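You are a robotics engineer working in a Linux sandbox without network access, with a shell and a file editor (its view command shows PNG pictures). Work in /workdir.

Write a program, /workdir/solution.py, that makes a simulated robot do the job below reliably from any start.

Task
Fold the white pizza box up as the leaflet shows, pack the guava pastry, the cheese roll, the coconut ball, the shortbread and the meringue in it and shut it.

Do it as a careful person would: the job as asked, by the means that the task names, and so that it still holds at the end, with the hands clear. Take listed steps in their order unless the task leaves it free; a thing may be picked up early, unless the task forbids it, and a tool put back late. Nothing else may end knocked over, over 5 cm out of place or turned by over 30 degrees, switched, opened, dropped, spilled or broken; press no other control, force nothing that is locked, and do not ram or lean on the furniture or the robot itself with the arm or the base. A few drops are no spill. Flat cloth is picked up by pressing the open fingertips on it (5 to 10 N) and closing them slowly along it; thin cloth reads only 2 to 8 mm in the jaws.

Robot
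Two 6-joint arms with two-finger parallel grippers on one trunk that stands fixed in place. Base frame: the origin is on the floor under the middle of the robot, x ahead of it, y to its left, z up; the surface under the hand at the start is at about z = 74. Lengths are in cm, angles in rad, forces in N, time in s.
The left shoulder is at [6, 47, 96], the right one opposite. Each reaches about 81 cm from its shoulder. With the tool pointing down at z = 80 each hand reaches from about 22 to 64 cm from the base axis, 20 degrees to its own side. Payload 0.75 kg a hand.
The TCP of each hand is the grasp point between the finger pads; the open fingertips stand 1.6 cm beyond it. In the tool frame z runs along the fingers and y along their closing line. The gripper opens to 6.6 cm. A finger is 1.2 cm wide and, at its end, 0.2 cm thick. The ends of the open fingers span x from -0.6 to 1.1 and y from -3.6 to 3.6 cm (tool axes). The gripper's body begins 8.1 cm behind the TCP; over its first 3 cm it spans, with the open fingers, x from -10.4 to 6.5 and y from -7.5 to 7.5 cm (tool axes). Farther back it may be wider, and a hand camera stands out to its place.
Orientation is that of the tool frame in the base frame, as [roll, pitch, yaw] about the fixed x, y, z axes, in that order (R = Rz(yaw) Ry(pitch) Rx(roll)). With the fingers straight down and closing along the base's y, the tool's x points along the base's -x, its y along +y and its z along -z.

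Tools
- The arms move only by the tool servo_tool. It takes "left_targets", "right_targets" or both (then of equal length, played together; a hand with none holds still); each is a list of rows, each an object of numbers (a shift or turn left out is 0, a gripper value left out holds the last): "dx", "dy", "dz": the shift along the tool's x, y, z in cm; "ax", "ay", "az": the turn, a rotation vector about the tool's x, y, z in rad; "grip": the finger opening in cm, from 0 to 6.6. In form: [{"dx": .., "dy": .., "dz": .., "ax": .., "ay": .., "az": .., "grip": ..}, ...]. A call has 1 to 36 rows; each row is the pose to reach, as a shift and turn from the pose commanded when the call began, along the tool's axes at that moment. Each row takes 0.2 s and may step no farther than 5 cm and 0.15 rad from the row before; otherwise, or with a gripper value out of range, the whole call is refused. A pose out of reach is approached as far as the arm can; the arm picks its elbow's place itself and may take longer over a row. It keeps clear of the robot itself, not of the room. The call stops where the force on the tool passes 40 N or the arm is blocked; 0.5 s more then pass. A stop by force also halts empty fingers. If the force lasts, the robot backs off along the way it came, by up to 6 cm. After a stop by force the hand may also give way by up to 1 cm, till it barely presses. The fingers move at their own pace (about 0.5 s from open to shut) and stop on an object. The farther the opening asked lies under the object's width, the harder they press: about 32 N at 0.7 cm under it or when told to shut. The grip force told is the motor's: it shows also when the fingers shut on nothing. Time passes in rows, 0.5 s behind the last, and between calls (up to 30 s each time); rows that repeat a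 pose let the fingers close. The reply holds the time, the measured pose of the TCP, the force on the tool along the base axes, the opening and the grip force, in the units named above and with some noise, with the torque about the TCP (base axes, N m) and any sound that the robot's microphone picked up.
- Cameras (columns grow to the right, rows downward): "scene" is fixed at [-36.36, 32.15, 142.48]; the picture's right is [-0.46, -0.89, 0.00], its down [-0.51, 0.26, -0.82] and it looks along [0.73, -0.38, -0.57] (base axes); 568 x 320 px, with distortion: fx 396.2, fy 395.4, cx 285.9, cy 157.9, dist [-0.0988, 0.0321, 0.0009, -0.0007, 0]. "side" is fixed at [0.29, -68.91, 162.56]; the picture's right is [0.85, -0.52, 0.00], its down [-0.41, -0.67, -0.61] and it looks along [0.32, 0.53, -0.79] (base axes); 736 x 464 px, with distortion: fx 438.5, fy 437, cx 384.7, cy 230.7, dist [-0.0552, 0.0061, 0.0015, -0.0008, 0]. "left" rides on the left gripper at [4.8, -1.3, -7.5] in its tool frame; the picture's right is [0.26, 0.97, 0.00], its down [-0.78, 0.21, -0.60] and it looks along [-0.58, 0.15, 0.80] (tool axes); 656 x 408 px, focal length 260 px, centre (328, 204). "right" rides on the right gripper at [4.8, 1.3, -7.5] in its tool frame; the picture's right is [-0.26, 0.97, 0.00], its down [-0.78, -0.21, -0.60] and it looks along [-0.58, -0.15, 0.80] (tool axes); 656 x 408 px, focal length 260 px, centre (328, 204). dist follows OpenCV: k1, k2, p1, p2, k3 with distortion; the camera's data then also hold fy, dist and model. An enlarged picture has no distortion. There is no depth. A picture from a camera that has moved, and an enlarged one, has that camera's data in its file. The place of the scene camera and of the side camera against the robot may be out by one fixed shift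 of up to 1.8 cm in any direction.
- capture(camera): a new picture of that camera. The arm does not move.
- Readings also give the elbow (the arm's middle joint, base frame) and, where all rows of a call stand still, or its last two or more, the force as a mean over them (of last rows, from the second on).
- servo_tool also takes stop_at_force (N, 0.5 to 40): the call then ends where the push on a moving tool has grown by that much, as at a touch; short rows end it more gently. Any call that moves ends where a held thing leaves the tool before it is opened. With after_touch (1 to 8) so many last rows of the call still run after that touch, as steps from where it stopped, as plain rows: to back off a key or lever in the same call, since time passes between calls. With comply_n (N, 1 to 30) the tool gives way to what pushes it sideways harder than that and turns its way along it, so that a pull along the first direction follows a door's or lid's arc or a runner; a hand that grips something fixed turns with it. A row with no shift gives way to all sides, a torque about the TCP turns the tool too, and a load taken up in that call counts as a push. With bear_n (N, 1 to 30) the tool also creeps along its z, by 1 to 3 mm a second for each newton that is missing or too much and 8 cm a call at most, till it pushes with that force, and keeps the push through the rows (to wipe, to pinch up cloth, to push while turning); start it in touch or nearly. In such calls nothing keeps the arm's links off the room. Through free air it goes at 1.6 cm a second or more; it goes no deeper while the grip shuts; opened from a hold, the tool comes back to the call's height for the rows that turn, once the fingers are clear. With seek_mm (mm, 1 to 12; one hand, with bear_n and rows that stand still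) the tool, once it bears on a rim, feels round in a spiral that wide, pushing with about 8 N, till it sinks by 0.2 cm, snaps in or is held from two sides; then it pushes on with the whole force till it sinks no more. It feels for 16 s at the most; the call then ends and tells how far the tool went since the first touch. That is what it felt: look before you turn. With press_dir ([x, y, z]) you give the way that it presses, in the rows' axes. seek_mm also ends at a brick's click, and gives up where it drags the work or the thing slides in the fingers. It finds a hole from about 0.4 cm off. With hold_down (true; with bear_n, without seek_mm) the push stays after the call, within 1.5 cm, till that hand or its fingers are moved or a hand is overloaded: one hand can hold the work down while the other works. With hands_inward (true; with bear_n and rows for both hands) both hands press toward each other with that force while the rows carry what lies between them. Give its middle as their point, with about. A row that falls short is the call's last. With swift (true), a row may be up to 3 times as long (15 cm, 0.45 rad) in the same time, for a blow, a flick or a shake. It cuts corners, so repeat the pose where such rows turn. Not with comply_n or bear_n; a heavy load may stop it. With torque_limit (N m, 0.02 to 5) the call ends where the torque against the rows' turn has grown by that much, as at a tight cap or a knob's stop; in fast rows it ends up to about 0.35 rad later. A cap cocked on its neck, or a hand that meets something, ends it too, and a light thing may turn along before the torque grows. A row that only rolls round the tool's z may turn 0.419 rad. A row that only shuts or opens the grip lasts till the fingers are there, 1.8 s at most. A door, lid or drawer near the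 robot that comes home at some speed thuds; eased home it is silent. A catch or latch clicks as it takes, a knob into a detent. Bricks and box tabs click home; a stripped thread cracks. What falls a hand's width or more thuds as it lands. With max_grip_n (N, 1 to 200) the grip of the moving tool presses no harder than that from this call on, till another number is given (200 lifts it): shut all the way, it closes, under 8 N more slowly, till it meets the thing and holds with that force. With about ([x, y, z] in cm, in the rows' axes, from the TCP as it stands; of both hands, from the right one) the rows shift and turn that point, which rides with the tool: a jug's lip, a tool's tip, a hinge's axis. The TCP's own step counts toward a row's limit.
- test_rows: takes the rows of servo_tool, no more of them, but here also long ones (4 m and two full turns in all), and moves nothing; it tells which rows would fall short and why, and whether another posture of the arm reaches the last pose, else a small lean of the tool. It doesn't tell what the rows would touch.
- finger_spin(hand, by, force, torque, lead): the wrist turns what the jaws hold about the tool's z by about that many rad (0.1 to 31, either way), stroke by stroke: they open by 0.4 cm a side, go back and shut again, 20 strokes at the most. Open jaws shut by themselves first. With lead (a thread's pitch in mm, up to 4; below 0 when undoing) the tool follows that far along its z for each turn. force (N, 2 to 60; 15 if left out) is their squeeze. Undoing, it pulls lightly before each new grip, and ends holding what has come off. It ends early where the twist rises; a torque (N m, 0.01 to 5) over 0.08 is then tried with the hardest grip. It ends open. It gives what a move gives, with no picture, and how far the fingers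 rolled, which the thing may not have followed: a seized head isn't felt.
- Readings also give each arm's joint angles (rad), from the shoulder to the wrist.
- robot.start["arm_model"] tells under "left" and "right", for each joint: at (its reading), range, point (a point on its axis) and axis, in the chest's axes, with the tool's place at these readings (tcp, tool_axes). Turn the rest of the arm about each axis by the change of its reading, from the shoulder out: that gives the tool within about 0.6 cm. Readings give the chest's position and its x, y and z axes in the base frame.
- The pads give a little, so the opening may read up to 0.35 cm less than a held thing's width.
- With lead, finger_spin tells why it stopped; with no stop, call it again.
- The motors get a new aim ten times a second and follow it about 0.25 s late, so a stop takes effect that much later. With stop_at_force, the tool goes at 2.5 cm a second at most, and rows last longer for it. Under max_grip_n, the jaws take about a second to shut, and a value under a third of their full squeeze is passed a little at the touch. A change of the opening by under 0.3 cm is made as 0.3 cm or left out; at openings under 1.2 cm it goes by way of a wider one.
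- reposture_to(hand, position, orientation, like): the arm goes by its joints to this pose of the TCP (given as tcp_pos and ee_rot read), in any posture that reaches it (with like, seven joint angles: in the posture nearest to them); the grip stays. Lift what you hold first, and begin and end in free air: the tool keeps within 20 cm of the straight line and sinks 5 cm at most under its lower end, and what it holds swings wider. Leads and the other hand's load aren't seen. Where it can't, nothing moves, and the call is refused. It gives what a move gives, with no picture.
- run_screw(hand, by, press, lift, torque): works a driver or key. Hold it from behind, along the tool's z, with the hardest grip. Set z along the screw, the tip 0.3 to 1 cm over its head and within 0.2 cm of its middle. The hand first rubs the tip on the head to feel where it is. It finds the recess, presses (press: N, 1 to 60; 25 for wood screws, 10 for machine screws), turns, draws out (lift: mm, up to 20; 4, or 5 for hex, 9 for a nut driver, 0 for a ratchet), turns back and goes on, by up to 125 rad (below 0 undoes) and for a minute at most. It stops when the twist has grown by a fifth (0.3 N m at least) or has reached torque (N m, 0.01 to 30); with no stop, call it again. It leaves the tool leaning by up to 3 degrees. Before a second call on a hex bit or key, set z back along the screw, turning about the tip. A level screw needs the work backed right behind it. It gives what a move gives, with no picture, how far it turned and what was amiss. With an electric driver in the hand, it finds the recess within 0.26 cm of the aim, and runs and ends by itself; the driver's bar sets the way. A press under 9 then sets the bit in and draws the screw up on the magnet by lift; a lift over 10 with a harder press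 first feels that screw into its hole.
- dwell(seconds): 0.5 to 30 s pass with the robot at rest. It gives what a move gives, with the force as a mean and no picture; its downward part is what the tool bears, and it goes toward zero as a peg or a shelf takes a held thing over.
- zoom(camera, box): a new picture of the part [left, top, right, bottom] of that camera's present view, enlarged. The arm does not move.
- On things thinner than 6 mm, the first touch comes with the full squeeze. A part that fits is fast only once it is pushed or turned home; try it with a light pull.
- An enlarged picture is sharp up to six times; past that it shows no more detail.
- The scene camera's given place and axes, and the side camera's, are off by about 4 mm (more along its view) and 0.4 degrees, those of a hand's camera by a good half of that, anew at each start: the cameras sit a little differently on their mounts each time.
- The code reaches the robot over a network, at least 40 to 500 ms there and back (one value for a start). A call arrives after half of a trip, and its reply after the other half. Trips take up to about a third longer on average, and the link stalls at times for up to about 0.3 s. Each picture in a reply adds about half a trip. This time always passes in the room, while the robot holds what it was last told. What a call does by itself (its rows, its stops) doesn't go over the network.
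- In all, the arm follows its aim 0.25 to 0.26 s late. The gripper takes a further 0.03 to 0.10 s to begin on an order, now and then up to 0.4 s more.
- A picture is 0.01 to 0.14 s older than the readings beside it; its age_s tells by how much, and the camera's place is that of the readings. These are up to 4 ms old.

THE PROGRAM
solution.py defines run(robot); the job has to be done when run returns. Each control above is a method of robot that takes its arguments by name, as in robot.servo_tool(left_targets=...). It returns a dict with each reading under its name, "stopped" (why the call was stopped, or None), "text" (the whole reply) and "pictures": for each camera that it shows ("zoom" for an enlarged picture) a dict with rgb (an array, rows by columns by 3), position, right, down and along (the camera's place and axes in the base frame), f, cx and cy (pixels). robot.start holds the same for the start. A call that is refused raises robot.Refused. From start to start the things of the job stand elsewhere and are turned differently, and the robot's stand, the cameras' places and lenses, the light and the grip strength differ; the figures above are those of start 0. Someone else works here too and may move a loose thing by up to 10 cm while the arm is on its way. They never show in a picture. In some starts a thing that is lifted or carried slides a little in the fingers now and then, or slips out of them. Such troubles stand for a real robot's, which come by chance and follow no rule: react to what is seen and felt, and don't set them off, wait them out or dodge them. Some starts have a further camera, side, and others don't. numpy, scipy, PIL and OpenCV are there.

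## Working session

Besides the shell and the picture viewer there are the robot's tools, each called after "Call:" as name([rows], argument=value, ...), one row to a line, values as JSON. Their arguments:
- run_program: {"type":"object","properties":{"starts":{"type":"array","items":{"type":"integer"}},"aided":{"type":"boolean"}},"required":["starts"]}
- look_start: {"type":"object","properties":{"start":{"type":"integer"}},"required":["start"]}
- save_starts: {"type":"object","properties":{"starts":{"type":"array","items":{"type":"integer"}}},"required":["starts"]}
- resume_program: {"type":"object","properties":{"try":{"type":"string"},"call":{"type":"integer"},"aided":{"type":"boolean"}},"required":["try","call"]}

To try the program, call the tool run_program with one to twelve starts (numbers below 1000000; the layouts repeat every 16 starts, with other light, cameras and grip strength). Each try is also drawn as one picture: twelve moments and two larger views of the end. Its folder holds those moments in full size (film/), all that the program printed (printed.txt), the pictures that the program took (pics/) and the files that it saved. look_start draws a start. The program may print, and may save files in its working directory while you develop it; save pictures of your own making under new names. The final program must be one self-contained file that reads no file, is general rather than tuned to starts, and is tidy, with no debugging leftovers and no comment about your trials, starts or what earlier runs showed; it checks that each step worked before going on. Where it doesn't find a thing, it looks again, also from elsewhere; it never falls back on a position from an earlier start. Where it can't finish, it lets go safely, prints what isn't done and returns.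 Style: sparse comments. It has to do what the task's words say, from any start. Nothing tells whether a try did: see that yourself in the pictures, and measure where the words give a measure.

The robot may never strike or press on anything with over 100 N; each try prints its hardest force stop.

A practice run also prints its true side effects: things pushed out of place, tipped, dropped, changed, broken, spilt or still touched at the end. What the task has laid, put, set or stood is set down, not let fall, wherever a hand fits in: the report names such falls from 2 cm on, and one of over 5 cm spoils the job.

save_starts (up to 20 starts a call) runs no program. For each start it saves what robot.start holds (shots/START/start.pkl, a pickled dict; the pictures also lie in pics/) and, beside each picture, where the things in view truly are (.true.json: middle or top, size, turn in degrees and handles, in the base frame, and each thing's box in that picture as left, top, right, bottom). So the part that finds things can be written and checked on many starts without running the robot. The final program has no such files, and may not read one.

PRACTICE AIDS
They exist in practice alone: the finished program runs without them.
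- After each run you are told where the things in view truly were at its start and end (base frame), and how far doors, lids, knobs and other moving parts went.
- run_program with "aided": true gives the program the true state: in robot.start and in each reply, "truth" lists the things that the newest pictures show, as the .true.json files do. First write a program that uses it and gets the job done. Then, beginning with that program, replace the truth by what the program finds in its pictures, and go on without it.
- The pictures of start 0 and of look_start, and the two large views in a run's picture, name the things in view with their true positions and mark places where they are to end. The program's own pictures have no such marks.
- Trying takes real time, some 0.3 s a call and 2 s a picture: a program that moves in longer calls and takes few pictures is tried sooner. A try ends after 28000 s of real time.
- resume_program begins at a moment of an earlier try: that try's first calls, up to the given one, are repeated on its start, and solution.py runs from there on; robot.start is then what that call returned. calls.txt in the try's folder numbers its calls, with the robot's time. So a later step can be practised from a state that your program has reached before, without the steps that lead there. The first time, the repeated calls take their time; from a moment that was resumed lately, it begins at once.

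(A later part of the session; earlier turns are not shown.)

```bash
cd /workdir; cat dev/scene.py dev/hands.py
```

```text
from rig import *

CELL = 0.5
GRID = np.stack(np.meshgrid(np.arange(5, 90, CELL), np.arange(-100, 60, CELL), indexing='ij'), -1)


def cells(P):
    ij = np.clip(((P[..., :2] - GRID[0, 0]) / CELL).round().astype(int), 0, np.array(GRID.shape[:2]) - 1)
    return ij[..., 0], ij[..., 1]


def balanced(view):
    """The picture scaled so that the white card reads 1 in each colour."""
    rgb = cv2.GaussianBlur(view.rgb.astype(np.float32), (0, 0), 1.0)
    low = rgb.min(2)
    bright = (low > np.percentile(low, 90)) & (low < 250)
    return rgb / np.maximum(np.median(rgb[bright], 0) if bright.sum() > 500 else np.full(3, 255.0), 60)


def surfaces(view):
    """Masks of white card and of the bare teal table."""
    r, g, b = np.moveaxis(balanced(view), 2, 0)
    low, high = np.minimum(np.minimum(r, g), b), np.maximum(np.maximum(r, g), b)
    return (low > 0.55) & (low > 0.82 * high), (g > 0.17) & (r < 0.89 * g) & (b < 1.16 * g) & (b > 0.75 * g)


def on_table(view, pose, masks, z=TABLE):
    """Picture masks laid out on the table's grid."""
    P = np.dstack([GRID, np.full(GRID.shape[:2], z)])
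    uv = view.project(pose, P)
    seen = view.inside(uv) & ((P - pose[:3, 3]) @ pose[:3, 2] > 3)
    return [seen & (sample(m.astype(np.float32), uv) > 0.5) for m in masks]


def locate(rig, camera, view, folds, turns):
    """Best place and turn for the box's outline in one picture."""
    pose, box = rig.box() @ rig.eye(camera, view, rig.x), rig.box()
    white, _ = surfaces(view)
    free = ~rig.hidden(camera, view).astype(bool)
    white, free = on_table(view, pose, [white & free, free])
    vote = np.pad(np.where(white, 1.0, -1.0) * free, 100).astype(np.float32)
    F, eye, best = panel_frames(folds), pose[:3, 3], (-np.inf,)
    for turn in turns:
        shape = np.zeros((201, 201), np.uint8)
        for name, (_, _, _, poly) in PANELS.items():
            P = apply(box @ frame(rv(UP * turn)) @ F[name], np.c_[poly, np.zeros(len(poly))])
            P = eye + (P - eye) * ((eye[2] - TABLE) / np.maximum(eye[2] - P[:, 2:], 3))
            cv2.fillPoly(shape, [np.round((P - box[:3, 3])[:, 1::-1] / CELL + 100).astype(np.int32)], 1)
        outer, inner = (cv2.morphologyEx(shape, op, np.ones((7, 7), np.uint8)) for op in (cv2.MORPH_DILATE, cv2.MORPH_ERODE))
        weight = (0.3 * shape + 2.0 * shape - inner - outer).astype(np.float32)
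        score = cv2.matchTemplate(vote, weight, cv2.TM_CCORR) * (GRID[..., 0] < 60)
        i = np.unravel_index(score.argmax(), score.shape)
        best = max(best, (score[i] * CELL ** 2, *GRID[i], rig.x[BOX][2] + turn))
    return np.array(best[1:])
from scene import *

WIDE = 6.6
PLATFORM = (18.6, 92.5)
STEEP = 2.8
BODY = np.array([(x, y, z) for x, y in ((-4.0, 7.5), (-4.0, -7.5), (3.0, 7.5), (3.0, -7.5), (6.0, 2.5), (6.0, -2.5))
                 for z in (-9.7, -12.7)] + [(x, y, -20.0) for x in (-3.5, 3.5) for y in (-3.5, 3.5)]
                + [(-10.7, y, z) for y in (-2.4, 2.4) for z in (-11.5, -16.0)])
FLANKS = np.vstack([BODY] + [(x, s * y, z) for x in (-2, 2) for s in (1, -1) for y, z in ((5.0, -3.5), (6.3, -6.6))])


def shell(*spans):
    P = np.stack(np.meshgrid(*(np.linspace(a, b, int((b - a) / 1.2) + 2) for a, b in spans)), -1).reshape(-1, 3)
    return P[((P == P.min(0)) | (P == P.max(0))).any(1)]


HULL = np.vstack([shell((-4.3, 2.7), (-7.5, 7.5), (-12.7, -9.7)), shell((3.4, 6.2), (-2.7, 2.7), (-11.5, -8.7)),
                  shell((-10.7, -4.3), (-2.4, 2.4), (-16.2, -11.4)), shell((-3.8, 3.8), (-3.5, 3.5), (-25, -12.7))])
FINGER = np.array([(x * (0.5 - 0.28 * z), y * (0.2 - 0.44 * z) - (1 - y) * 0.094 * z, z) for z in np.arange(-9, 0.1, 1.0)
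                   for x in (-1, -0.5, 0, 0.5, 1) for y in (0, 0.5, 1)]).clip([-2.6, 0, -10], [2.1, 3, 0])


def fingers(opening, beyond=0.0):
    P = FINGER[FINGER[:, 2] <= -beyond] + [0, opening / 2, 0]
    return np.vstack([P, P * [1, -1, 1]])


def leeway(folds, T, opening, beyond=3.0):
    """Room between the box or the table and a hand posed in the box's frame; the fingers' ends don't count."""
    P = apply(T, np.vstack([HULL, fingers(opening, beyond)]))
    room = [P[:len(HULL), 2].min() - 2.5]
    for name, F in list(panel_frames(folds).items())[1:]:
        n, d = PRISMS[name]
        room.append((apply(inv(F), P) @ n.T - d).max(1).min() - 0.4)
    return min(room)


class Unfinished(Exception):
    pass


def upright(yaw=0.0, lean=0.0, toward=90.0):
    """Hand pointing down, turned by yaw; its top leans toward a compass direction (degrees)."""
    way = np.array([np.cos(np.radians(toward)), np.sin(np.radians(toward)), 0])
    return rv(np.cross(UP, way) * np.radians(lean)) @ rv(UP * np.radians(yaw)) @ DOWN


PARK = {'right': frame(upright(0), (30, -48, 102)), 'left': frame(upright(-50), (31, 27, 100))}


def raised(T, by):
    return frame(p=by * UP) @ T


def box_at(place):
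    return frame(rv(UP * place[2]), [*place[:2], TABLE])


def off_platform(T):
    P = apply(T, BODY)
    return bool(((P[:, 0] > PLATFORM[0]) | (P[:, 2] > PLATFORM[1])).all())


class Hands(Rig):
    """Moving about over the table and keeping track of the box."""

    def __init__(self, robot):
        super().__init__(robot)
        self.shots = []
        self.mounted, self.learnt = set(), set()
        self.fixed = {n for n in FOLDS if 'ear' not in n}
        self.tall = np.zeros(GRID.shape[:2])

    def note(self, tag, side='right'):
        pass

    def reaches(self, side, T):
        P = apply(T, FLANKS)
        tall = self.tall[cells(P)]
        return off_platform(T) and ((tall == 0) | (P[:, 2] - TABLE > tall)).all() and self.arms[side].posture(T) is not None

    def above(self, side, T, by):
        """A pose raised by this much, or as far as the arm reaches."""
        return next((P for P in (raised(T, k) for k in np.arange(by, 0, -1.5))
                     if self.arms[side].slack(P) > 1 and self.arms[side].posture(P) is not None), T)

    def hop(self, side, T, opening=None, height=8.0):
        """Go to a pose by way of a height that clears the box's walls."""
        arm = self.arms[side]
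        now = arm.pose(arm.aim)
        far = np.linalg.norm(gap(now, T) * [1, 1, 0, 4, 4, 4]) > 1.5
        before, after = ([self.above(side, P, TABLE + height - P[2, 3])] if far and P[2, 3] < TABLE + height - 1.2 else [] for P in (now, T))
        for _ in range(3):
            if self.travel(side, before + after + [T], opening):
                return
            self.move(side, [(self.above(side, arm.pose(arm.aim), 4), None)])
            before = []
        raise Unfinished(f'the {side} hand is blocked')

    def park(self, side):
        self.hop(side, PARK[side], WIDE, 20)

    def use(self, side):
        """Get the other hand out of the way."""
        other = 'left' if side == 'right' else 'right'
        if np.linalg.norm(self.arms[other].pose()[:3, 3] - PARK[other][:3, 3]) > 5:
            self.park(other)

    def shot(self, side):
        view = self.picture(side)
        if side not in self.mounted and self.arms[side].opening > 6 and self.fit_mount(side, view):
            self.mounted.add(side)
        return view

    def rivals(self, guesses=({},), places=None):
        """States to fit from: each set of changed folds at each place of the box."""
        out = []
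        for guess in guesses:
            for place in [self.x[BOX]] if places is None else places:
                x, P = self.x.copy(), self.P.copy()
                x[BOX.stop - len(place):BOX.stop] = place
                for name, angle in guess.items():
                    i = FOLD.start + FOLDS.index(name)
                    P[i, :] = P[:, i] = 0
                    x[i], P[i, i] = angle, 36
                out.append((x, P))
        return out

    def contest(self, side, view, states, reaches):
        return max(filter(None, (self.fit(side, view, *s, reaches) for s in states)), key=lambda f: f['score'], default=None)

    def best_fit(self, side, view, states, reaches=(24, 16, 10, 6, 4, 3), least=30):
        """Keep the best fit if it is good; a panel that isn't found is tried at other folds."""
        best = self.contest(side, view, states, reaches)
        missing = best['missing'][:2] if best and best['count'] > 30 and best['share'] > 0.4 else []
        for name in dict.fromkeys(n for m in missing for n in (m, PANELS[m][0]) if n not in {'base', *self.fixed}):
            if not best['missing']:
                break
            i, P = FOLD.start + FOLDS.index(name), best['before'].copy()
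            P[i, i] += 36
            angles = range(-29 if 'ear' in name else -5, 105, 12)
            rival = self.contest(side, view, [(np.r_[best['x'][:i], a, best['x'][i + 1:]], P) for a in angles], (12, 7, 4, 3))
            if rival and rival['count'] > best['count'] + 5 and rival['score'] > best['score'] + 12:
                best = rival
        self.seen = (view, best)
        if best and best['count'] > least and best['share'] > (0.55 if self.load else 0.72) and best['surprise'] < 30:
            self.store(best['x'], best['P'])
            return True
        return False

    def fix(self, folds):
        for name, angle in folds.items():
            self.expect(name, angle, 0.5)
        self.fixed |= set(folds)

    def search(self, side, view, guesses=({},), turn=45, moved=True):
        """Find the box anywhere in a picture."""
        x, P, likely = self.x.copy(), self.P.copy(), guesses[len(guesses) // 2]
        place = locate(self, side, view, {**self.folds, **likely}, np.radians(np.arange(-turn, turn + 1, 3)))
        steps = [(0, 0, 0), (2, 0, 0.08), (-2, 0, -0.08), (0, 3, -0.08), (0, -3, 0.08), (2, -3, -0.12), (-2, 3, 0.12)]
        if moved:
            self.x[BOX] = place
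            self.P[BOX, :] = self.P[:, BOX] = 0
            self.loosen(3, 0.1)
        rough = self.contest(side, view, self.rivals([likely], place + steps), (40, 24, 16, 10, 6, 4, 3))
        if rough and self.best_fit(side, view, self.rivals(guesses, [rough['x'][:BOX.stop]]), least=80):
            return True
        self.store(x, P)
        return False

    def overview(self, guesses=({},)):
        """Look for the box from high up, from several places if need be."""
        if self.arms['left'].pose()[1, 3] < 12 and self.arms['left'].opening > 6:
            self.park('left')
        for x, y, yaw in ((30, -28, 0), (36, -18, 0), (32, -42, 0), (38, -30, 90), (26, -15, 0)):
            self.hop('right', frame(upright(yaw), (x, y, TABLE + 29)), WIDE, 29)
            if self.search('right', self.shot('right'), guesses):
                return
        raise Unfinished('the box is not to be seen')

    def glance(self, side='right', guesses=({},), drift=1.0):
        """Update the box's place from the hand's camera; guesses are rival sets of changed folds."""
        view = self.shot(side)
        self.loosen(drift, 0.03 * drift)
        self.P[FOLD, FOLD] += np.diag([2.0 * (abs(a) > 2 and n not in self.fixed) for n, a in self.folds.items()])
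        places = [np.r_[apply(self.box(), step)[:2], self.x[BOX][2]] for step in ((2, 0, 0), (-2, 0, 0), (0, 2, 0), (0, -2, 0))]
        return (self.best_fit(side, view, self.rivals(guesses)) or self.best_fit(side, view, self.rivals(guesses, places))
                or self.search(side, view, guesses, 21))

    def see(self, side='right', guesses=({},), drift=1.0):
        if self.glance(side, guesses, drift):
            return True
        self.overview(guesses)
        return False

    def stand_over(self, side, pose_of, opening=WIDE, height=8.0):
        """Go to a pose given in terms of the box, until a look confirms its place."""
        for attempt in range(5):
            T = pose_of()
            self.hop(side, T, opening, height)
            close = self.see(side)
            if np.linalg.norm(gap(T, pose_of())[:3]) < 1.5 and (close or attempt):
                return None if close else self.hop(side, pose_of(), opening, height)
        raise Unfinished('the box does not stay in its place')

    def survey(self):
        """Find the box, learn the right arm's errors on it and map the free part of the table."""
        self.x[BOX] = 38, -25, 0
        self.overview()
        middle = np.array([np.clip(self.x[BOX][0], 36, 41), np.clip(self.x[BOX][1], -32, -22), TABLE])
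        for offset, yaw, lean, toward in (((0, -8, 22), 0, 15, 180), ((2, -14, 17), 90, 0, 0), ((-6, 2, 11), 90, 25, -20),
                                          ((4, 14, 16), -90, 15, 150), ((-2, 6, 10), 0, 0, 0)):
            self.hop('right', frame(upright(yaw, lean, toward), middle + offset), WIDE)
            if self.see(drift=0.02):
                self.shots.append((self.seen[0], self.arms['right'].q.copy()))
            self.note('survey')
        self.map_table()

    def map_table(self):
        arm = self.arms['right']
        mount = nudge(MOUNT['right'], arm.cal[6:12])
        free = np.zeros(GRID.shape[:2], np.uint8)
        for view, q in self.shots:
            free |= on_table(view, arm.tool(q) @ mount, [surfaces(view)[1] & ~finger_mask(view, mount, WIDE).astype(bool)])[0]
        self.shots = []
        rows = free[:, (GRID[0, :, 1] > -70) & (GRID[0, :, 1] < 0)].sum(1) > 12
        self.table_edge = GRID[rows.argmax(), 0, 0]
        free[GRID[..., 0] < self.table_edge + 2] = 1
        for poly in self.outline(self.x[BOX]):
            cv2.fillPoly(free, [np.round((poly - GRID[0, 0])[:, ::-1] / CELL).astype(np.int32)], 1)
        free = cv2.morphologyEx(free, cv2.MORPH_CLOSE, np.ones((5, 5), np.uint8))
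        count, label, stats, _ = cv2.connectedComponentsWithStats(1 - free)
        blocked = (stats[:, cv2.CC_STAT_AREA] * CELL ** 2 > 120)[label] & (label > 0)
        self.room = cv2.distanceTransform((~blocked).astype(np.uint8), cv2.DIST_L2, 5) * CELL
        P = apply(inv(self.box()), np.dstack([GRID, self.room]))
        leaflet = cv2.dilate((blocked & (P[..., 0] > 15) & (P[..., 1] < 21) & (GRID[..., 1] > -70)).astype(np.uint8), np.ones((3, 3), np.uint8))
        self.tall = np.minimum(cv2.distanceTransform(leaflet, cv2.DIST_L2, 5) * CELL * STEEP, 28)

    def outline(self, place):
        F, B = panel_frames(self.folds), box_at(place)
        return [apply(B @ F[n], np.c_[v[3], np.zeros(len(v[3]))])[:, :2] for n, v in PANELS.items()]

    def clearance(self, places):
        """Free table round the parts of the box that lie low, at each of these places."""
        P = place_samples(panel_frames(self.folds), S_PANEL, S_POINT)
        P = P[P[:, 2] < 1.5][::3]
        c, s = np.cos(places[:, 2:]), np.sin(places[:, 2:])
        return self.room[cells(places[:, None, :2] + np.dstack([c * P[:, 0] - s * P[:, 1], s * P[:, 0] + c * P[:, 1]]))].min(1)

    def let_go(self, side='right', opening=WIDE, by=6.5):
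        arm = self.arms[side]
        T = arm.pose(arm.aim)
        self.move(side, [(T, opening), (raised(T, 0.5), opening), (raised(T, by), opening)])
        self.learn(side)

    def back_off(self, side, by, opening=None):
        """Draw a hand back along its fingers, as far as the arm allows."""
        arm = self.arms[side]
        T = arm.pose(arm.aim)
        way = [P for P in (T @ frame(p=[0, 0, -k]) for k in np.arange(0, by + 0.1, 1.0)) if arm.posture(P) is not None]
        if way:
            self.move(side, [(way[0], opening), (way[-1], opening)])

    def make_room(self, want, suits, margin=2.5):
        """Unless the hands reach all that they need to, bring the box to the nearest free place where they do."""
        def fits(place):
            return suits(box_at(place))

        for _ in range(4):
            if fits(self.x[BOX]):
                return True
            turns = np.radians([-8, -4, 0, 4, 8]) if max(self.folds['side+'], self.folds['side-']) > 55 else self.x[BOX][2:]
            steps = np.stack(np.meshgrid(np.arange(-7, 7.1, 0.5), np.arange(-12, 12.1, 1.5), turns), -1).reshape(-1, 3)
            places = steps + [*want, 0]
            room = self.clearance(places)
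            cost = np.linalg.norm(steps * [1, 0.4, 12], axis=1) + 2.5 * np.maximum(0, margin - room)
            order = [i for i in cost.argsort() if room[i] > 0.4 and places[i, 0] > self.table_edge + 7][:400]
            place = next((p for p in places[order] if fits(p) and fits(p - [0.5, 0, 0]) and fits(p + [0.5, -0.7, 0])), None)
            if place is None:
                return False
            self.shift_box(place)
        return fits(self.x[BOX])

    def handle(self, names, place):
        """A raised side, and a pose on it, by which the box can be taken to a place."""
        holds = [(n, frame(upright(90), (11.15 if n == 'side+' else -11.15, y, 2.3))) for n in names for y in (-3, 4) if self.folds[n] > 55]
        return next(((n, H) for n, H in holds if all(self.reaches('right', raised(B @ H, k)) for B in (self.box(), box_at(place)) for k in (0, 5.5))), None)

    def carry_box(self, name, hold, place):
        """Pinch a side, which also sets it upright, and take the box to a place."""
        above = frame(p=(np.sign(hold[0, 3]) * 3 * np.cos(np.radians(self.folds[name])), 0, 5.5)) @ hold
        self.stand_over('right', lambda: self.box() @ above)
        A, B = self.box() @ hold, self.box() @ hold if place is None else box_at(place) @ hold
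        self.move('right', [(raised(self.box() @ above, -4), WIDE), (A, 4), (A, 2), (A, 1), (A, 0), (A, 0), (raised(A, 0.15), 0)], 2, max_grip_n=200)
        self.move('right', [(raised(B, 0.15), 0)], 1.5, 0.06)
        self.move('right', [(B, 1), (B, 2.5), (B, 4), (raised(B, 5.5), WIDE)])
        self.learn('right')
        self.x[BOX] = self.x[BOX] if place is None else place
        self.note('carried box')
        self.see('right', [{} if name in self.fixed else {name: max(self.folds[name], 81)}], 1.3)

    def shift_box(self, place):
        """Carry the box by a raised side, or drag it under the fingertips while it is flat."""
        handle = self.handle(('side+', 'side-'), place)
        if handle:
            return self.carry_box(*handle, place)
        place = np.r_[place[:2], self.x[BOX][2]]
        H = frame(upright(0), (3, 0, THICK))
        self.stand_over('right', lambda: raised(self.box() @ H, 7))
        A, B = self.box() @ H, box_at(place) @ H
        way = (B - A)[:3, 3] / (np.linalg.norm((B - A)[:3, 3]) + 1e-6)
        down = np.r_[-12 * UP, 0, 0, 0]
        pull = down + np.r_[5 * way, 0, 0, 0]
        self.move('right', [(raised(A, 0.5), WIDE), (A, WIDE, down), (A, WIDE, pull), (B, WIDE, pull), (B, WIDE, down)], 1.5)
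        self.let_go()
        self.x[BOX] = place
        self.note('dragged')
        self.see(drift=1.3)
```

```bash
cd /workdir; cat dev/fold.py dev/roll.py
```

```text
from hands import *

# name: (middle of the stroke on the crease, way out, panels that rise together)
FLAPS = {'side+': ((11.15, 0), (1, 0), ['side+']), 'side-': ((-11.15, 0), (-1, 0), ['side-']),
         'wing+': ((10.65, -25), (1, 0), ['wing+']), 'wing-': ((-10.65, -25), (-1, 0), ['wing-']),
         'flap': ((0, -32.78), (0, -1), ['flap']), 'top': ((0, 14.45), (0, 1), ['top', 'inner']),
         'front': ((0, 9.65), (0, 1), ['front', 'top', 'inner'])}
LENGTH = {'side': 4.8, 'wing': 4.05, 'flap': 4.12, 'front': 4.8, 'top': 0.69, 'inner': 4.58}
CURL = ('top', 'inner')
BENCH = (41.0, -29.0)
FLARE = 0.094
ELASTIC, SET = 16.5, 0.6


def turn2(degrees):
    c, s = np.cos(np.radians(degrees)), np.sin(np.radians(degrees))
    return np.array([[c, -s], [s, c]])


def outer_face(chain):
    """Points along the lower face of hinged panels, given as (name, fold) from the first crease on."""
    root, angle, out = np.zeros(2), 0.0, []
    for name, fold in chain:
        angle, length = angle + max(fold, 0), LENGTH[name.strip('+-')]
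        out.append(root + np.c_[np.linspace(0, length, 50), np.full(50, -THICK / 2)] @ turn2(angle).T)
        root = root + turn2(angle)[:, 0] * length
    return np.vstack(out)


def span(chain, depth=0.0, tilt=0.0):
    """Opening at which the outer finger meets a flap while the inner tip stands behind its crease."""
    a, b = ((outer_face(chain) + [depth + 0.2, -THICK / 2]) @ turn2(tilt)).T
    return (a - FLARE * b)[b >= min(-0.3, b.max() - 0.01)].max() - 0.2


class Stance:
    """Hand poses astride a crease, with the inner fingertip on the panel behind it."""

    def __init__(self, box, point, way, yaw=None, lean=0.0):
        self.box, self.point, self.way = box, np.array([*point, THICK]), np.array([*way, 0.0])
        self.yaw = (0 if way[1] else np.pi / 2) if yaw is None else yaw
        self.lean = lean

    def __call__(self, depth, tilt, opening, lift=0.0, down=0.0, inward=0.0, share=0.0, grip=None):
        lean = np.radians(self.lean)
        R = rv(np.cross(self.way, UP) * np.radians(tilt))
        half = R @ self.way * (opening / 2 + 0.2)
        foot = self.point - (depth + 0.2) * self.way + (lift + 0.5 * abs(lean)) * UP
        T = frame(R @ rv(self.way * lean) @ rv(UP * self.yaw) @ DOWN, foot + half)
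        force = self.box[:3, :3] @ (-down * UP - inward * self.way)
        return (self.box @ T, opening if grip is None else grip,
                np.r_[force, np.cross(self.box[:3, :3] @ half * (share - 1), force)])

    def depth(self, arm):
        """How far behind the crease the inner fingertip stands."""
        tips = apply(inv(self.box) @ arm.pose(), [[0, s * (arm.opening / 2 + 0.2), 0] for s in (1, -1)])
        return ((self.point - tips) @ self.way).max() - 0.2


class Folder(Hands):
    def chain(self, name, more=0.0):
        return [(n, self.folds[n] + more * (n == name)) for n in FLAPS[name][2]]

    def angle(self, name):
        return max(0.0, self.folds[name] + self.folds['inner'] * (name == 'top'))

    def stance(self, name, box=None):
        """A stance that the wrist can tilt in; it leans sideways if it must and the flap is already off the table."""
        arm, flat, best = self.arms['right'], self.angle(name) < 9 and name != 'front', None
        for lean, half_turns in [(k, n) for k in ((0,) if flat else (0, -12, 12, -20, 20)) for n in (0, 1)]:
            S = Stance(self.box() if box is None else box, *FLAPS[name][:2], lean=lean)
            S.yaw -= np.pi * half_turns
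            q, S.most = arm.posture(S(2, 0, 4.5)[0]), 0
            for tilt in range(12, 52, 3) if q is not None else ():
                q, miss = arm.solve(S(2, tilt, 4.5)[0], q)
                if miss > 0.1 or not arm.allows(q) or q[4] < 0.22:
                    break
                S.most = tilt
            if S.most >= (15 if flat else 51) and (best is None or S.most > best.most + 3):
                best = S
            if S.most == 51:
                break
        return best

    def step_off(self, S, path, depth):
        """Open and straighten the hand while it still holds the card down, then lift it."""
        arm = self.arms['right']
        for _ in range(2):
            if self.move('right', path + [S(depth, 0, WIDE, lift=0.5), S(depth, 0, WIDE, lift=7 + 3 * (self.folds['top'] > 70))]):
                return self.learn('right')
            path = [(raised(arm.pose(arm.aim), 0.3), WIDE)]
        self.let_go()

    def pry(self, name, attempt=0, most=44):
        """Pinch a low flap's edge against the card behind its crease, and tilt the hand to raise it.

        Gives the least and the most that it may have been bent to."""
        S, arm, rest = self.stance(name), self.arms['right'], self.angle(name)
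        S.point += np.cross(S.way, UP) * (0, 1.5, -1.5)[attempt % 3]
        reach = 5.65 if name == 'front' else span(self.chain(name))
        flat = rest < 4 and name != 'front'
        tilt = -(2.3, 2.8, 2.0, 3.2)[attempt % 4] if flat else -1.2
        squeeze = ((11.5, 10, 12.5)[attempt % 3] if flat else 10 if rest < 9 else 7.5) - 2.5 * (name == 'top' and attempt < 2)
        d = WIDE - 0.45 - reach
        way_in = [S(d - 1.5, tilt, WIDE, lift=k) for k in (9, 1.2)] if name == 'front' else [S(d, tilt, WIDE, lift=6)]
        ok = self.move('right', way_in + [S(d, tilt, WIDE, lift=k) for k in (1.1, 0.15)] + [S(d, tilt, WIDE, down=17, share=0.5)]
                       + [S(d, tilt, reach + d - 0.6, down=17, inward=2, share=0.5)] * 3, 1.5, max_grip_n=squeeze)
        if name == 'front':
            ok = ok and self.move('right', [S(d, tilt, reach + d - 0.6, down=17, inward=2, grip=reach + d - 1.6)] * 3)
        self.note('close')
        w, d = arm.opening, S.depth(arm)
        tilts = [t for t in (-0.5, 1, 2.5, 4, 6, 8, 10, 12, 14, 16, 18, 21, 24, 27, 30, 33, 36, 39, 42, 44, 48) if t <= min(most, S.most)]
        if ok:
            self.move('right', [S(d, t, w - t * (t + 2 * rest) / 2400, down=23 if flat else 21, inward=8 if flat else 6,
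                                  grip=max(0, w - 1 - t / 25)) for t in tilts], 1.0, 0.09)
            self.note('tilt')
        stayed, d = ok and arm.opening > arm.grip + 0.3, S.depth(arm)
        self.step_off(S, [S(d, tilts[-1] * 0.6, min(WIDE, arm.opening + 1), down=12), S(d, 0, WIDE, down=12)] * ok, d)
        return rest + tilts[-1] * stayed, rest + 1.8 * tilts[-1]

    def sweep(self, name, top):
        """Close the outer finger on a raised flap, whose edge slides up it as the flap bends over."""
        S, rest = self.stance(name), self.angle(name)
        d = min(4.2 if top > 140 else 3.6, WIDE - 0.5 - span(self.chain(name)))

        def at(angle, slack=0.0, **push):
            tilt = np.clip(angle - (68 if name == 'top' else 80), 0, 48)
            return S(d, tilt, np.clip(span(self.chain(name, angle - rest), d, tilt) + slack, 0, WIDE), **push)

        angles = np.linspace(rest, top, int((top - rest) / 7) + 2)
        self.move('right', [S(d, 0, WIDE, lift=k) for k in (6, 1.2, 0.1)] + [S(d, 0, WIDE, down=19, inward=3)]
                  + [at(a, down=21, inward=4) for a in angles] + [at(top, down=23, inward=4)] * 8 * (top > 140), 2, 0.11, max_grip_n=13)
        self.note(f'sweep {d:.1f} {top:.0f}')
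        self.step_off(S, [at(a, 0.2, down=15) for a in np.linspace(min(top, 145), 85, 5)[1:]] + [S(d, 0, WIDE, down=12)], d)
        return top - 30, top + 10

    def flatten(self, name):
        """Lay a raised flap right over onto the card behind its crease."""
        S = self.stance(name)
        d = min(4.7, WIDE - 0.4 - span(self.chain(name)))
        arc = [(20, 6.3), (35, 5.5), (45, 4.0), (45, 3.0), (45, 1.9 if name == 'top' else 1.5)]
        ok = self.move('right', [S(d, 0, WIDE, lift=7), S(d, 0, WIDE, lift=1.2), S(d, 0, WIDE, lift=0.1), S(d, 0, WIDE, down=19, inward=3)]
                       + [S(d, *p, down=20, inward=3) for p in arc], 2, 0.11, max_grip_n=15)
        self.note(f'flatten {d:.1f}')
        self.step_off(S, [S(d, *p, down=15) for p in arc[-2::-1]] + [S(d, 0, WIDE, down=12)], d)
        return 125, 165

    def lookout(self, name):
        """Where the hand stands to look at a flap."""
        depth, lift = (6.5, 10) if name == 'front' else (4.5, 8) if name == 'top' else (2.5, 8)
        return (self.stance(name) or Stance(self.box(), *FLAPS[name][:2]))(depth, 0, WIDE, lift=lift)[0]

    def judge(self, name, low, high):
        """See where a flap has come to rest."""
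        angles = np.linspace(low, high + 2, int((high - low) / 9) + 2)
        guesses = [{name: a} for a in angles]
        if name == 'top':
            self.fix(dict.fromkeys(CURL, 1 + high / 20))
            guesses = [{n: a - self.folds[n]} for a in angles for n in CURL]
        if name == 'front':
            curl = max(CURL, key=self.folds.get)
            guesses = [{'front': a, curl: self.folds[curl] - less, **{e: max(self.folds[e], 44 + a / 1.6) for e in ('fear+', 'fear-')}}
                       for a in angles for less in (0, 9)]
        if name.startswith('side') and high > 76:
            for ear in ('fear', 'bear'):
                self.expect(ear + name[-1], -5, 4)
        self.hop('right', self.lookout(name), WIDE, 10 if name == 'front' else 7)
        self.see('right', guesses, 1.3)
        if name == 'top':
            self.fixed.discard(max(CURL, key=self.folds.get))

    def can_crease(self, name, box):
        S = Stance(box, *FLAPS[name][:2])
        first = S(min(3.6, WIDE - 0.5 - span(self.chain(name))), -2, WIDE)[0]
        return all(self.reaches('right', T) for T in (first, raised(first, 7))) and self.stance(name, box) is not None

    def crease(self, name, enough, top=133):
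        """Bend a flap again and again until it stays up at the angle wanted."""
        deep = pries = 0
        self.fixed.discard(name)
        for _ in range(24):
            if self.angle(name) >= enough - 5 * deep:
                return
            if not self.make_room(BENCH, lambda box: self.can_crease(name, box)):
                raise Unfinished(f'there is no room to fold the {name}')
            if np.linalg.norm(gap(self.lookout(name), self.arms['right'].pose()) * [1, 1, 0.5, 9, 9, 9]) > 3.5:
                self.stand_over('right', lambda: self.lookout(name), height=10 if self.folds['top'] > 30 else 8)
                continue
            before = self.angle(name)
            if name == 'front':
                peaks = self.pry(name, 0, 48 if before < 15 else 42 if before < 24 else 27)
            elif before < 30:
                peaks, pries = self.pry(name, pries), pries + 1
            elif before < 58:
                peaks = self.sweep(name, 133)
            else:
                peaks, deep = self.flatten(name) if name != 'side' + name[-1] else self.sweep(name, top), deep + 1
            self.note('up')
            self.judge(name, *np.maximum(before, SET * (np.array(peaks) - ELASTIC)))
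        raise Unfinished(f'the {name} does not stay up')

    def swing_ear(self, name, pivot, arc, back, rests):
        """With one fingertip planted inside the corner, swing the other round it, taking the ear along."""
        sx, sy = (1 if name[-1] == '+' else -1), (1 if name[0] == 'f' else -1)

        def at(box, swing, opening, **more):
            way = (sx * np.sin(np.radians(swing)), sy * np.cos(np.radians(swing)))
            return Stance(box, (sx * pivot[0], sy * pivot[1]), way, -np.radians(swing) * sx * sy)(0, 5, opening, **more)

        if not self.make_room(BENCH, lambda box: all(self.reaches('right', at(box, *p)[0]) for p in (arc[0], arc[-1]))):
            raise Unfinished(f'there is no room to fold the {name}')
        self.stand_over('right', lambda: at(self.box(), *arc[0], lift=7)[0])
        B, before = self.box(), self.folds[name]
        ok = self.move('right', [at(B, *arc[0], lift=1), at(B, *arc[0], lift=0.1)] + [at(B, *p, down=18) for p in arc[:1] + arc],
                       2, 0.11, max_grip_n=200)
        self.note('ear')
        if ok and self.move('right', [at(B, *p, down=15) for p in back] + [at(B, *back[-1], lift=0.7), at(B, back[-1][0], WIDE, lift=7)], 2.5, 0.125):
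            self.learn('right')
        else:
            self.let_go()
        side = 'side' + name[-1]
        if side not in self.fixed:
            self.expect(side, min(self.folds[side], 69), 5)
        self.see('right', [{name: a} for a in (*rests, before)])

    def tuck_ear(self, name):
        arc = ((40, 6.6), (20, 6.0), (0, 5.2), (-20, 4.2), (-32, 3.2), (-38, 2.3))
        for _ in range(5):
            if self.folds[name] > 55:
                return
            self.swing_ear(name, (9.8, 5.7), arc, (arc[-2], (-10, 5.5)), (64, 52, 40))
        raise Unfinished(f'the {name} does not stay in')
from fold import *

GRASP, PRESS, STANDING = 4.0, -5.5, 82.0
ROLLING = (35.0, -21.0)
LATCHED = {'front': 90, 'top': 85, 'inner': 95, 'side+': 89.5, 'side-': 89.5, 'fear+': 89.5, 'fear-': 89.5}
LEFT_VIEWS = (((-3, 19, 19), -90, 13, 110), ((-4, 13, 16), -20, 15, 120), ((-4, 8, 14), 60, 32, 120),
              ((-5, 13, 12), -90, 25, 115), ((-5, 12, 12), -150, 25, 115), ((-5, 9, 12), -90, 35, 120))


class Roller(Folder):
    def look_over(self, guesses=({},), drift=1.0, yaw=0):
        self.use('right')
        self.hop('right', self.box() @ frame(upright(yaw), (-1, 1, 19) if yaw else (-3, 5, 17)), WIDE, 14)
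        return self.see('right', guesses, drift)

    def learn_left(self):
        """Learn the left arm's errors from looks at the box, which must lie still between the right hand's looks."""
        for _ in range(3):
            self.look_over(yaw=90)
            self.look_over(drift=0.02)
            x, P, good = self.x.copy(), self.P.copy(), 0
            self.park('right')
            for p, *turn in LEFT_VIEWS:
                T = self.box() @ frame(upright(*turn), p)
                if self.arms['left'].slack(T) > 3.5 and self.reaches('left', T):
                    self.hop('left', T, WIDE, 14)
                    view = self.shot('left')
                    good += self.best_fit('left', view, self.rivals()) if good else self.search('left', view, turn=12, moved=False)
                    self.note('learn', 'left')
            self.park('left')
            self.hop('right', self.lookout('front'), WIDE, 14)
            if good > 1 and self.best_fit('right', self.shot('right'), self.rivals()):
                return
            self.store(x, P)
        raise Unfinished('the left hand does not see the box')

    def poke(self, box, fold, clear=0.0, force=0.0):
        """The left hand's shut tips on the inner wall, with the front wall upright and the rest folded this far."""
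        share = self.folds['top'] / max(1.0, self.folds['top'] + self.folds['inner'])
        top = min(fold * share, 95) if share > 0.5 else max(self.folds['top'], fold - 130)
        F = panel_frames({'front': 88, 'top': top, 'inner': fold - top})['inner']
        normal = -F[:3, 2]
        R = upright(-90, np.interp(fold, [60, 135], [42, 28]), np.interp(fold, [60, 135], [115, 128]))
        off = THICK / 2 + abs(normal @ R[:, :2]) @ [0.5, 0.2] + clear
        T = frame(R, apply(F, [PRESS, 18.9, 0]) + off * normal)
        return box @ T, 0.0, np.r_[box[:3, :3] @ (-force * normal), 0, 0, 0]

    def on_roll(self, box, clear=0.0, force=0.0):
        """The left hand's shut tips on top of the rolled wall."""
        return box @ frame(upright(-90, 28, 128), (PRESS, 8.95, 5.25 + clear)), 0.0, np.r_[box[:3, :3] @ [0, -0.33, -1] * force, 0, 0, 0]

    def holding(self, S, depth, tilt, front=STANDING, **more):
        chain = [('front', front)] + [(n, self.folds[n]) for n in CURL]
        return S(depth, tilt, min(WIDE, span(chain, depth, tilt) - 0.1), **more)

    def stand_front_up(self, S):
        """Close the outer finger on the front wall till it stands, then lean the hand out of the inner wall's way."""
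        rest, chain = min(self.folds['front'], 69), self.chain('front')
        across = outer_face(chain)[:, 0]
        d = min(max(2.6, 0.6 - across.min()), WIDE - 0.3 - span(chain))
        entry = np.clip((WIDE - across.max() - across.min()) / 2, d - 0.8, d)
        path = [S(entry, 0, WIDE, lift=1.2), S(d, 0, WIDE, lift=1), S(d, 0, WIDE, lift=0.1), S(d, 0, WIDE, down=19, inward=3)]
        most = np.interp(d, [2.6, 3.8], [47, 40])
        for angle in np.linspace(rest, STANDING, 9):
            x, z = outer_face([('front', angle)] + chain[1:])[-1]
            tilt = np.clip(0.9 * (angle - rest), np.degrees(np.arctan2(-x - d, z)) - 9, most)
            path.append(self.holding(S, d, tilt, angle, down=20, inward=4))
        path += [self.holding(S, d, t, down=20, inward=4) for t in np.linspace(tilt, most, int((most - tilt) / 9) + 2)[1:]]
        self.hop('right', S(entry, 0, WIDE, lift=10)[0], WIDE, 10)
        ok = self.move('right', path, 2, 0.1, max_grip_n=15)
        self.note('raised')
        return ok, d, most

    def press_inner(self, S, depth, tilt):
        """Work the inner wall down over the ears in short strokes; if they jam it, try the front wall at other angles."""
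        B = S.box
        self.hop('left', self.poke(B, 45, 6)[0], 0, 16)
        self.move('left', [self.poke(B, 45, 1)] + [self.poke(B, f, force=2) for f in (55, 65, 75, 85)], 0.8)
        self.note('poke 85', 'left')
        for more in (0, -5, 5, -9, 0, 9):
            self.move('right', [self.holding(S, depth, tilt, STANDING + more, down=20, inward=4)])
            for low in (106, 110, 113, 114) if more else (98, 102, 106, 110, 112):
                self.move('left', [self.poke(B, low, force=4)] * 2 + [self.poke(B, 88 + 0.65 * (low - 98))] * 2, 0.8)
                self.note(f'dither {low}', 'left')
            self.move('left', [self.poke(B, f, force=4) for f in (105, 112, 120, 120)], 0.6)
            self.note('poke 120', 'left')
            if self.arms['left'].pose()[2, 3] < self.poke(B, 120)[0][2, 3] + 0.6:
                return True
        return False

    def take_roll(self, S, depth, tilt):
        """While the left hand holds the inner wall down, get both walls between the right hand's fingers."""
        B = S.box
        self.move('right', [self.holding(S, depth, tilt, lift=0.4)]
                  + [S(d, min(t, tilt), WIDE, lift=0.5) for d, t in ((3.9, 42), (4.4, 32), (4.95, 18), (5.4, 6), (5.55, 0))]
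                  + [S(5.55, 0, WIDE, down=15)], 1.5, 0.09)
        self.note('regrasp')
        self.move('left', [self.poke(B, f, force=5) for f in (130, 138)], 0.6)
        self.note('poke 140', 'left')
        self.move('right', [S(d, 0, w, lift=0.35) for d, w in ((5.55, WIDE), (4.6, 5.1), (3.9, 4.1), (3.4, 3.5), (3.1, 3.2))], 0.6, max_grip_n=200)
        self.note('closing')

    def squeeze_roll(self, S):
        """Pinch the two walls together; rocking the hand helps the tabs over the floor."""
        arm = self.arms['right']
        for k in range(21):
            w = arm.opening
            if w < 1.05:
                return True
            tilt = 2 if k % 3 == 2 else min(14, 5 + 3 * (k % 3) + 2 * (k // 3))
            self.move('right', [S(w - 0.3, tilt, w, lift=0.2, grip=max(0, w - 1.0))] * 3, 0.6)
            self.note('squeeze')
        return False

    def seat_tabs(self, S):
        """Pinch and ease so that the tabs drop into their slots; if they don't click, press the roll down as well."""
        for force in (0, 20, 25, 28):
            if force:
                self.move('left', [self.on_roll(S.box, k) for k in (2, 0.5)] + [self.on_roll(S.box, 0, force)] * 3, 1.0)
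                self.note(f'top {force}', 'left')
            for squeeze in (200, 7, 5, 12) if force else (200, 7):
                self.move('right', [S(0.75, 4, 0.85, lift=0.3, grip=0)] * 7, max_grip_n=squeeze)
                self.note(f'squeezed {squeeze}')
                self.move('right', [S(1.0, 3, 1.3, lift=0.4)] * 3)
                self.note('eased')
                if self.clicks:
                    break
            if force:
                self.move('left', [self.on_roll(S.box, k) for k in (0, 2)], 1.0)
            if self.clicks:
                return

    def roll_once(self):
        B, self.clicks = self.box(), 0
        S = Stance(B, (GRASP, 9.65), (0, 1))
        ok, depth, tilt = self.stand_front_up(S)
        if ok and self.press_inner(S, depth, tilt):
            self.take_roll(S, depth, tilt)
            self.back_off('left', 8)
            if self.squeeze_roll(S):
                self.seat_tabs(S)
            self.back_off('left', 4)
            self.move('right', [S(1.2, 0, 2, lift=0.8), S(2, 0, 3.5, lift=1)] * (self.clicks > 0) + [S(4, 0, WIDE, lift=1), S(4, 0, WIDE, lift=10)], 2)
        else:
            self.back_off('left', 9 * ok)
            self.step_off(S, [self.holding(S, depth, t, down=15) for t in (tilt, 30, 15)] * ok + [S(depth, 5, WIDE, down=12)], depth)
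        self.note('free')
        self.park('left')

    def can_roll(self, box):
        S = Stance(box, (GRASP, 9.65), (0, 1))
        return (all(self.reaches('left', self.poke(box, *p)[0]) for p in ((45, 6), (85, -1), (112, -1), (140, -1), (140, 3)))
                and all(self.reaches('right', S(*p, lift=h)[0]) for *p, h in ((2.6, 0, WIDE, 10), (2.6, 0, WIDE, 0), (2.6, 47, 5, 0))))

    def roll_in(self):
        """Raise the front wall and roll its inner half over the ears until its tabs click."""
        for attempt in range(4):
            for name in ('side-', 'side+'):
                handle = self.folds[name] < 77 and self.handle([name], self.x[BOX])
                if handle and (name == 'side-' or self.can_roll(self.box())):
                    self.carry_box(*handle, None)
            if not self.make_room(ROLLING, self.can_roll):
                raise Unfinished('there is no room to roll the front wall in')
            if 'left' not in self.learnt:
                self.learn_left()
                self.learnt.add('left')
            self.stand_over('right', lambda: self.lookout('front'), height=11)
            before = {n: self.folds[n] for n in LATCHED}
            self.roll_once()
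            self.fixed -= set(LATCHED)
            if self.clicks:
                self.fix(LATCHED)
                return self.look_over(drift=1.5)
            sprung = [dict(zip(LATCHED, (f, *curl, 84, 84, e, e))) for f, e in ((50, 76), (64, 85))
                      for curl in ((before['top'], before['inner']), (72, 20), (72, 38), (72, 52), (20, 78), (35, 75))]
            self.look_over(sprung + [LATCHED], 1.5, 90)
            self.note('sprung')
        raise Unfinished('the front wall does not click in')
```

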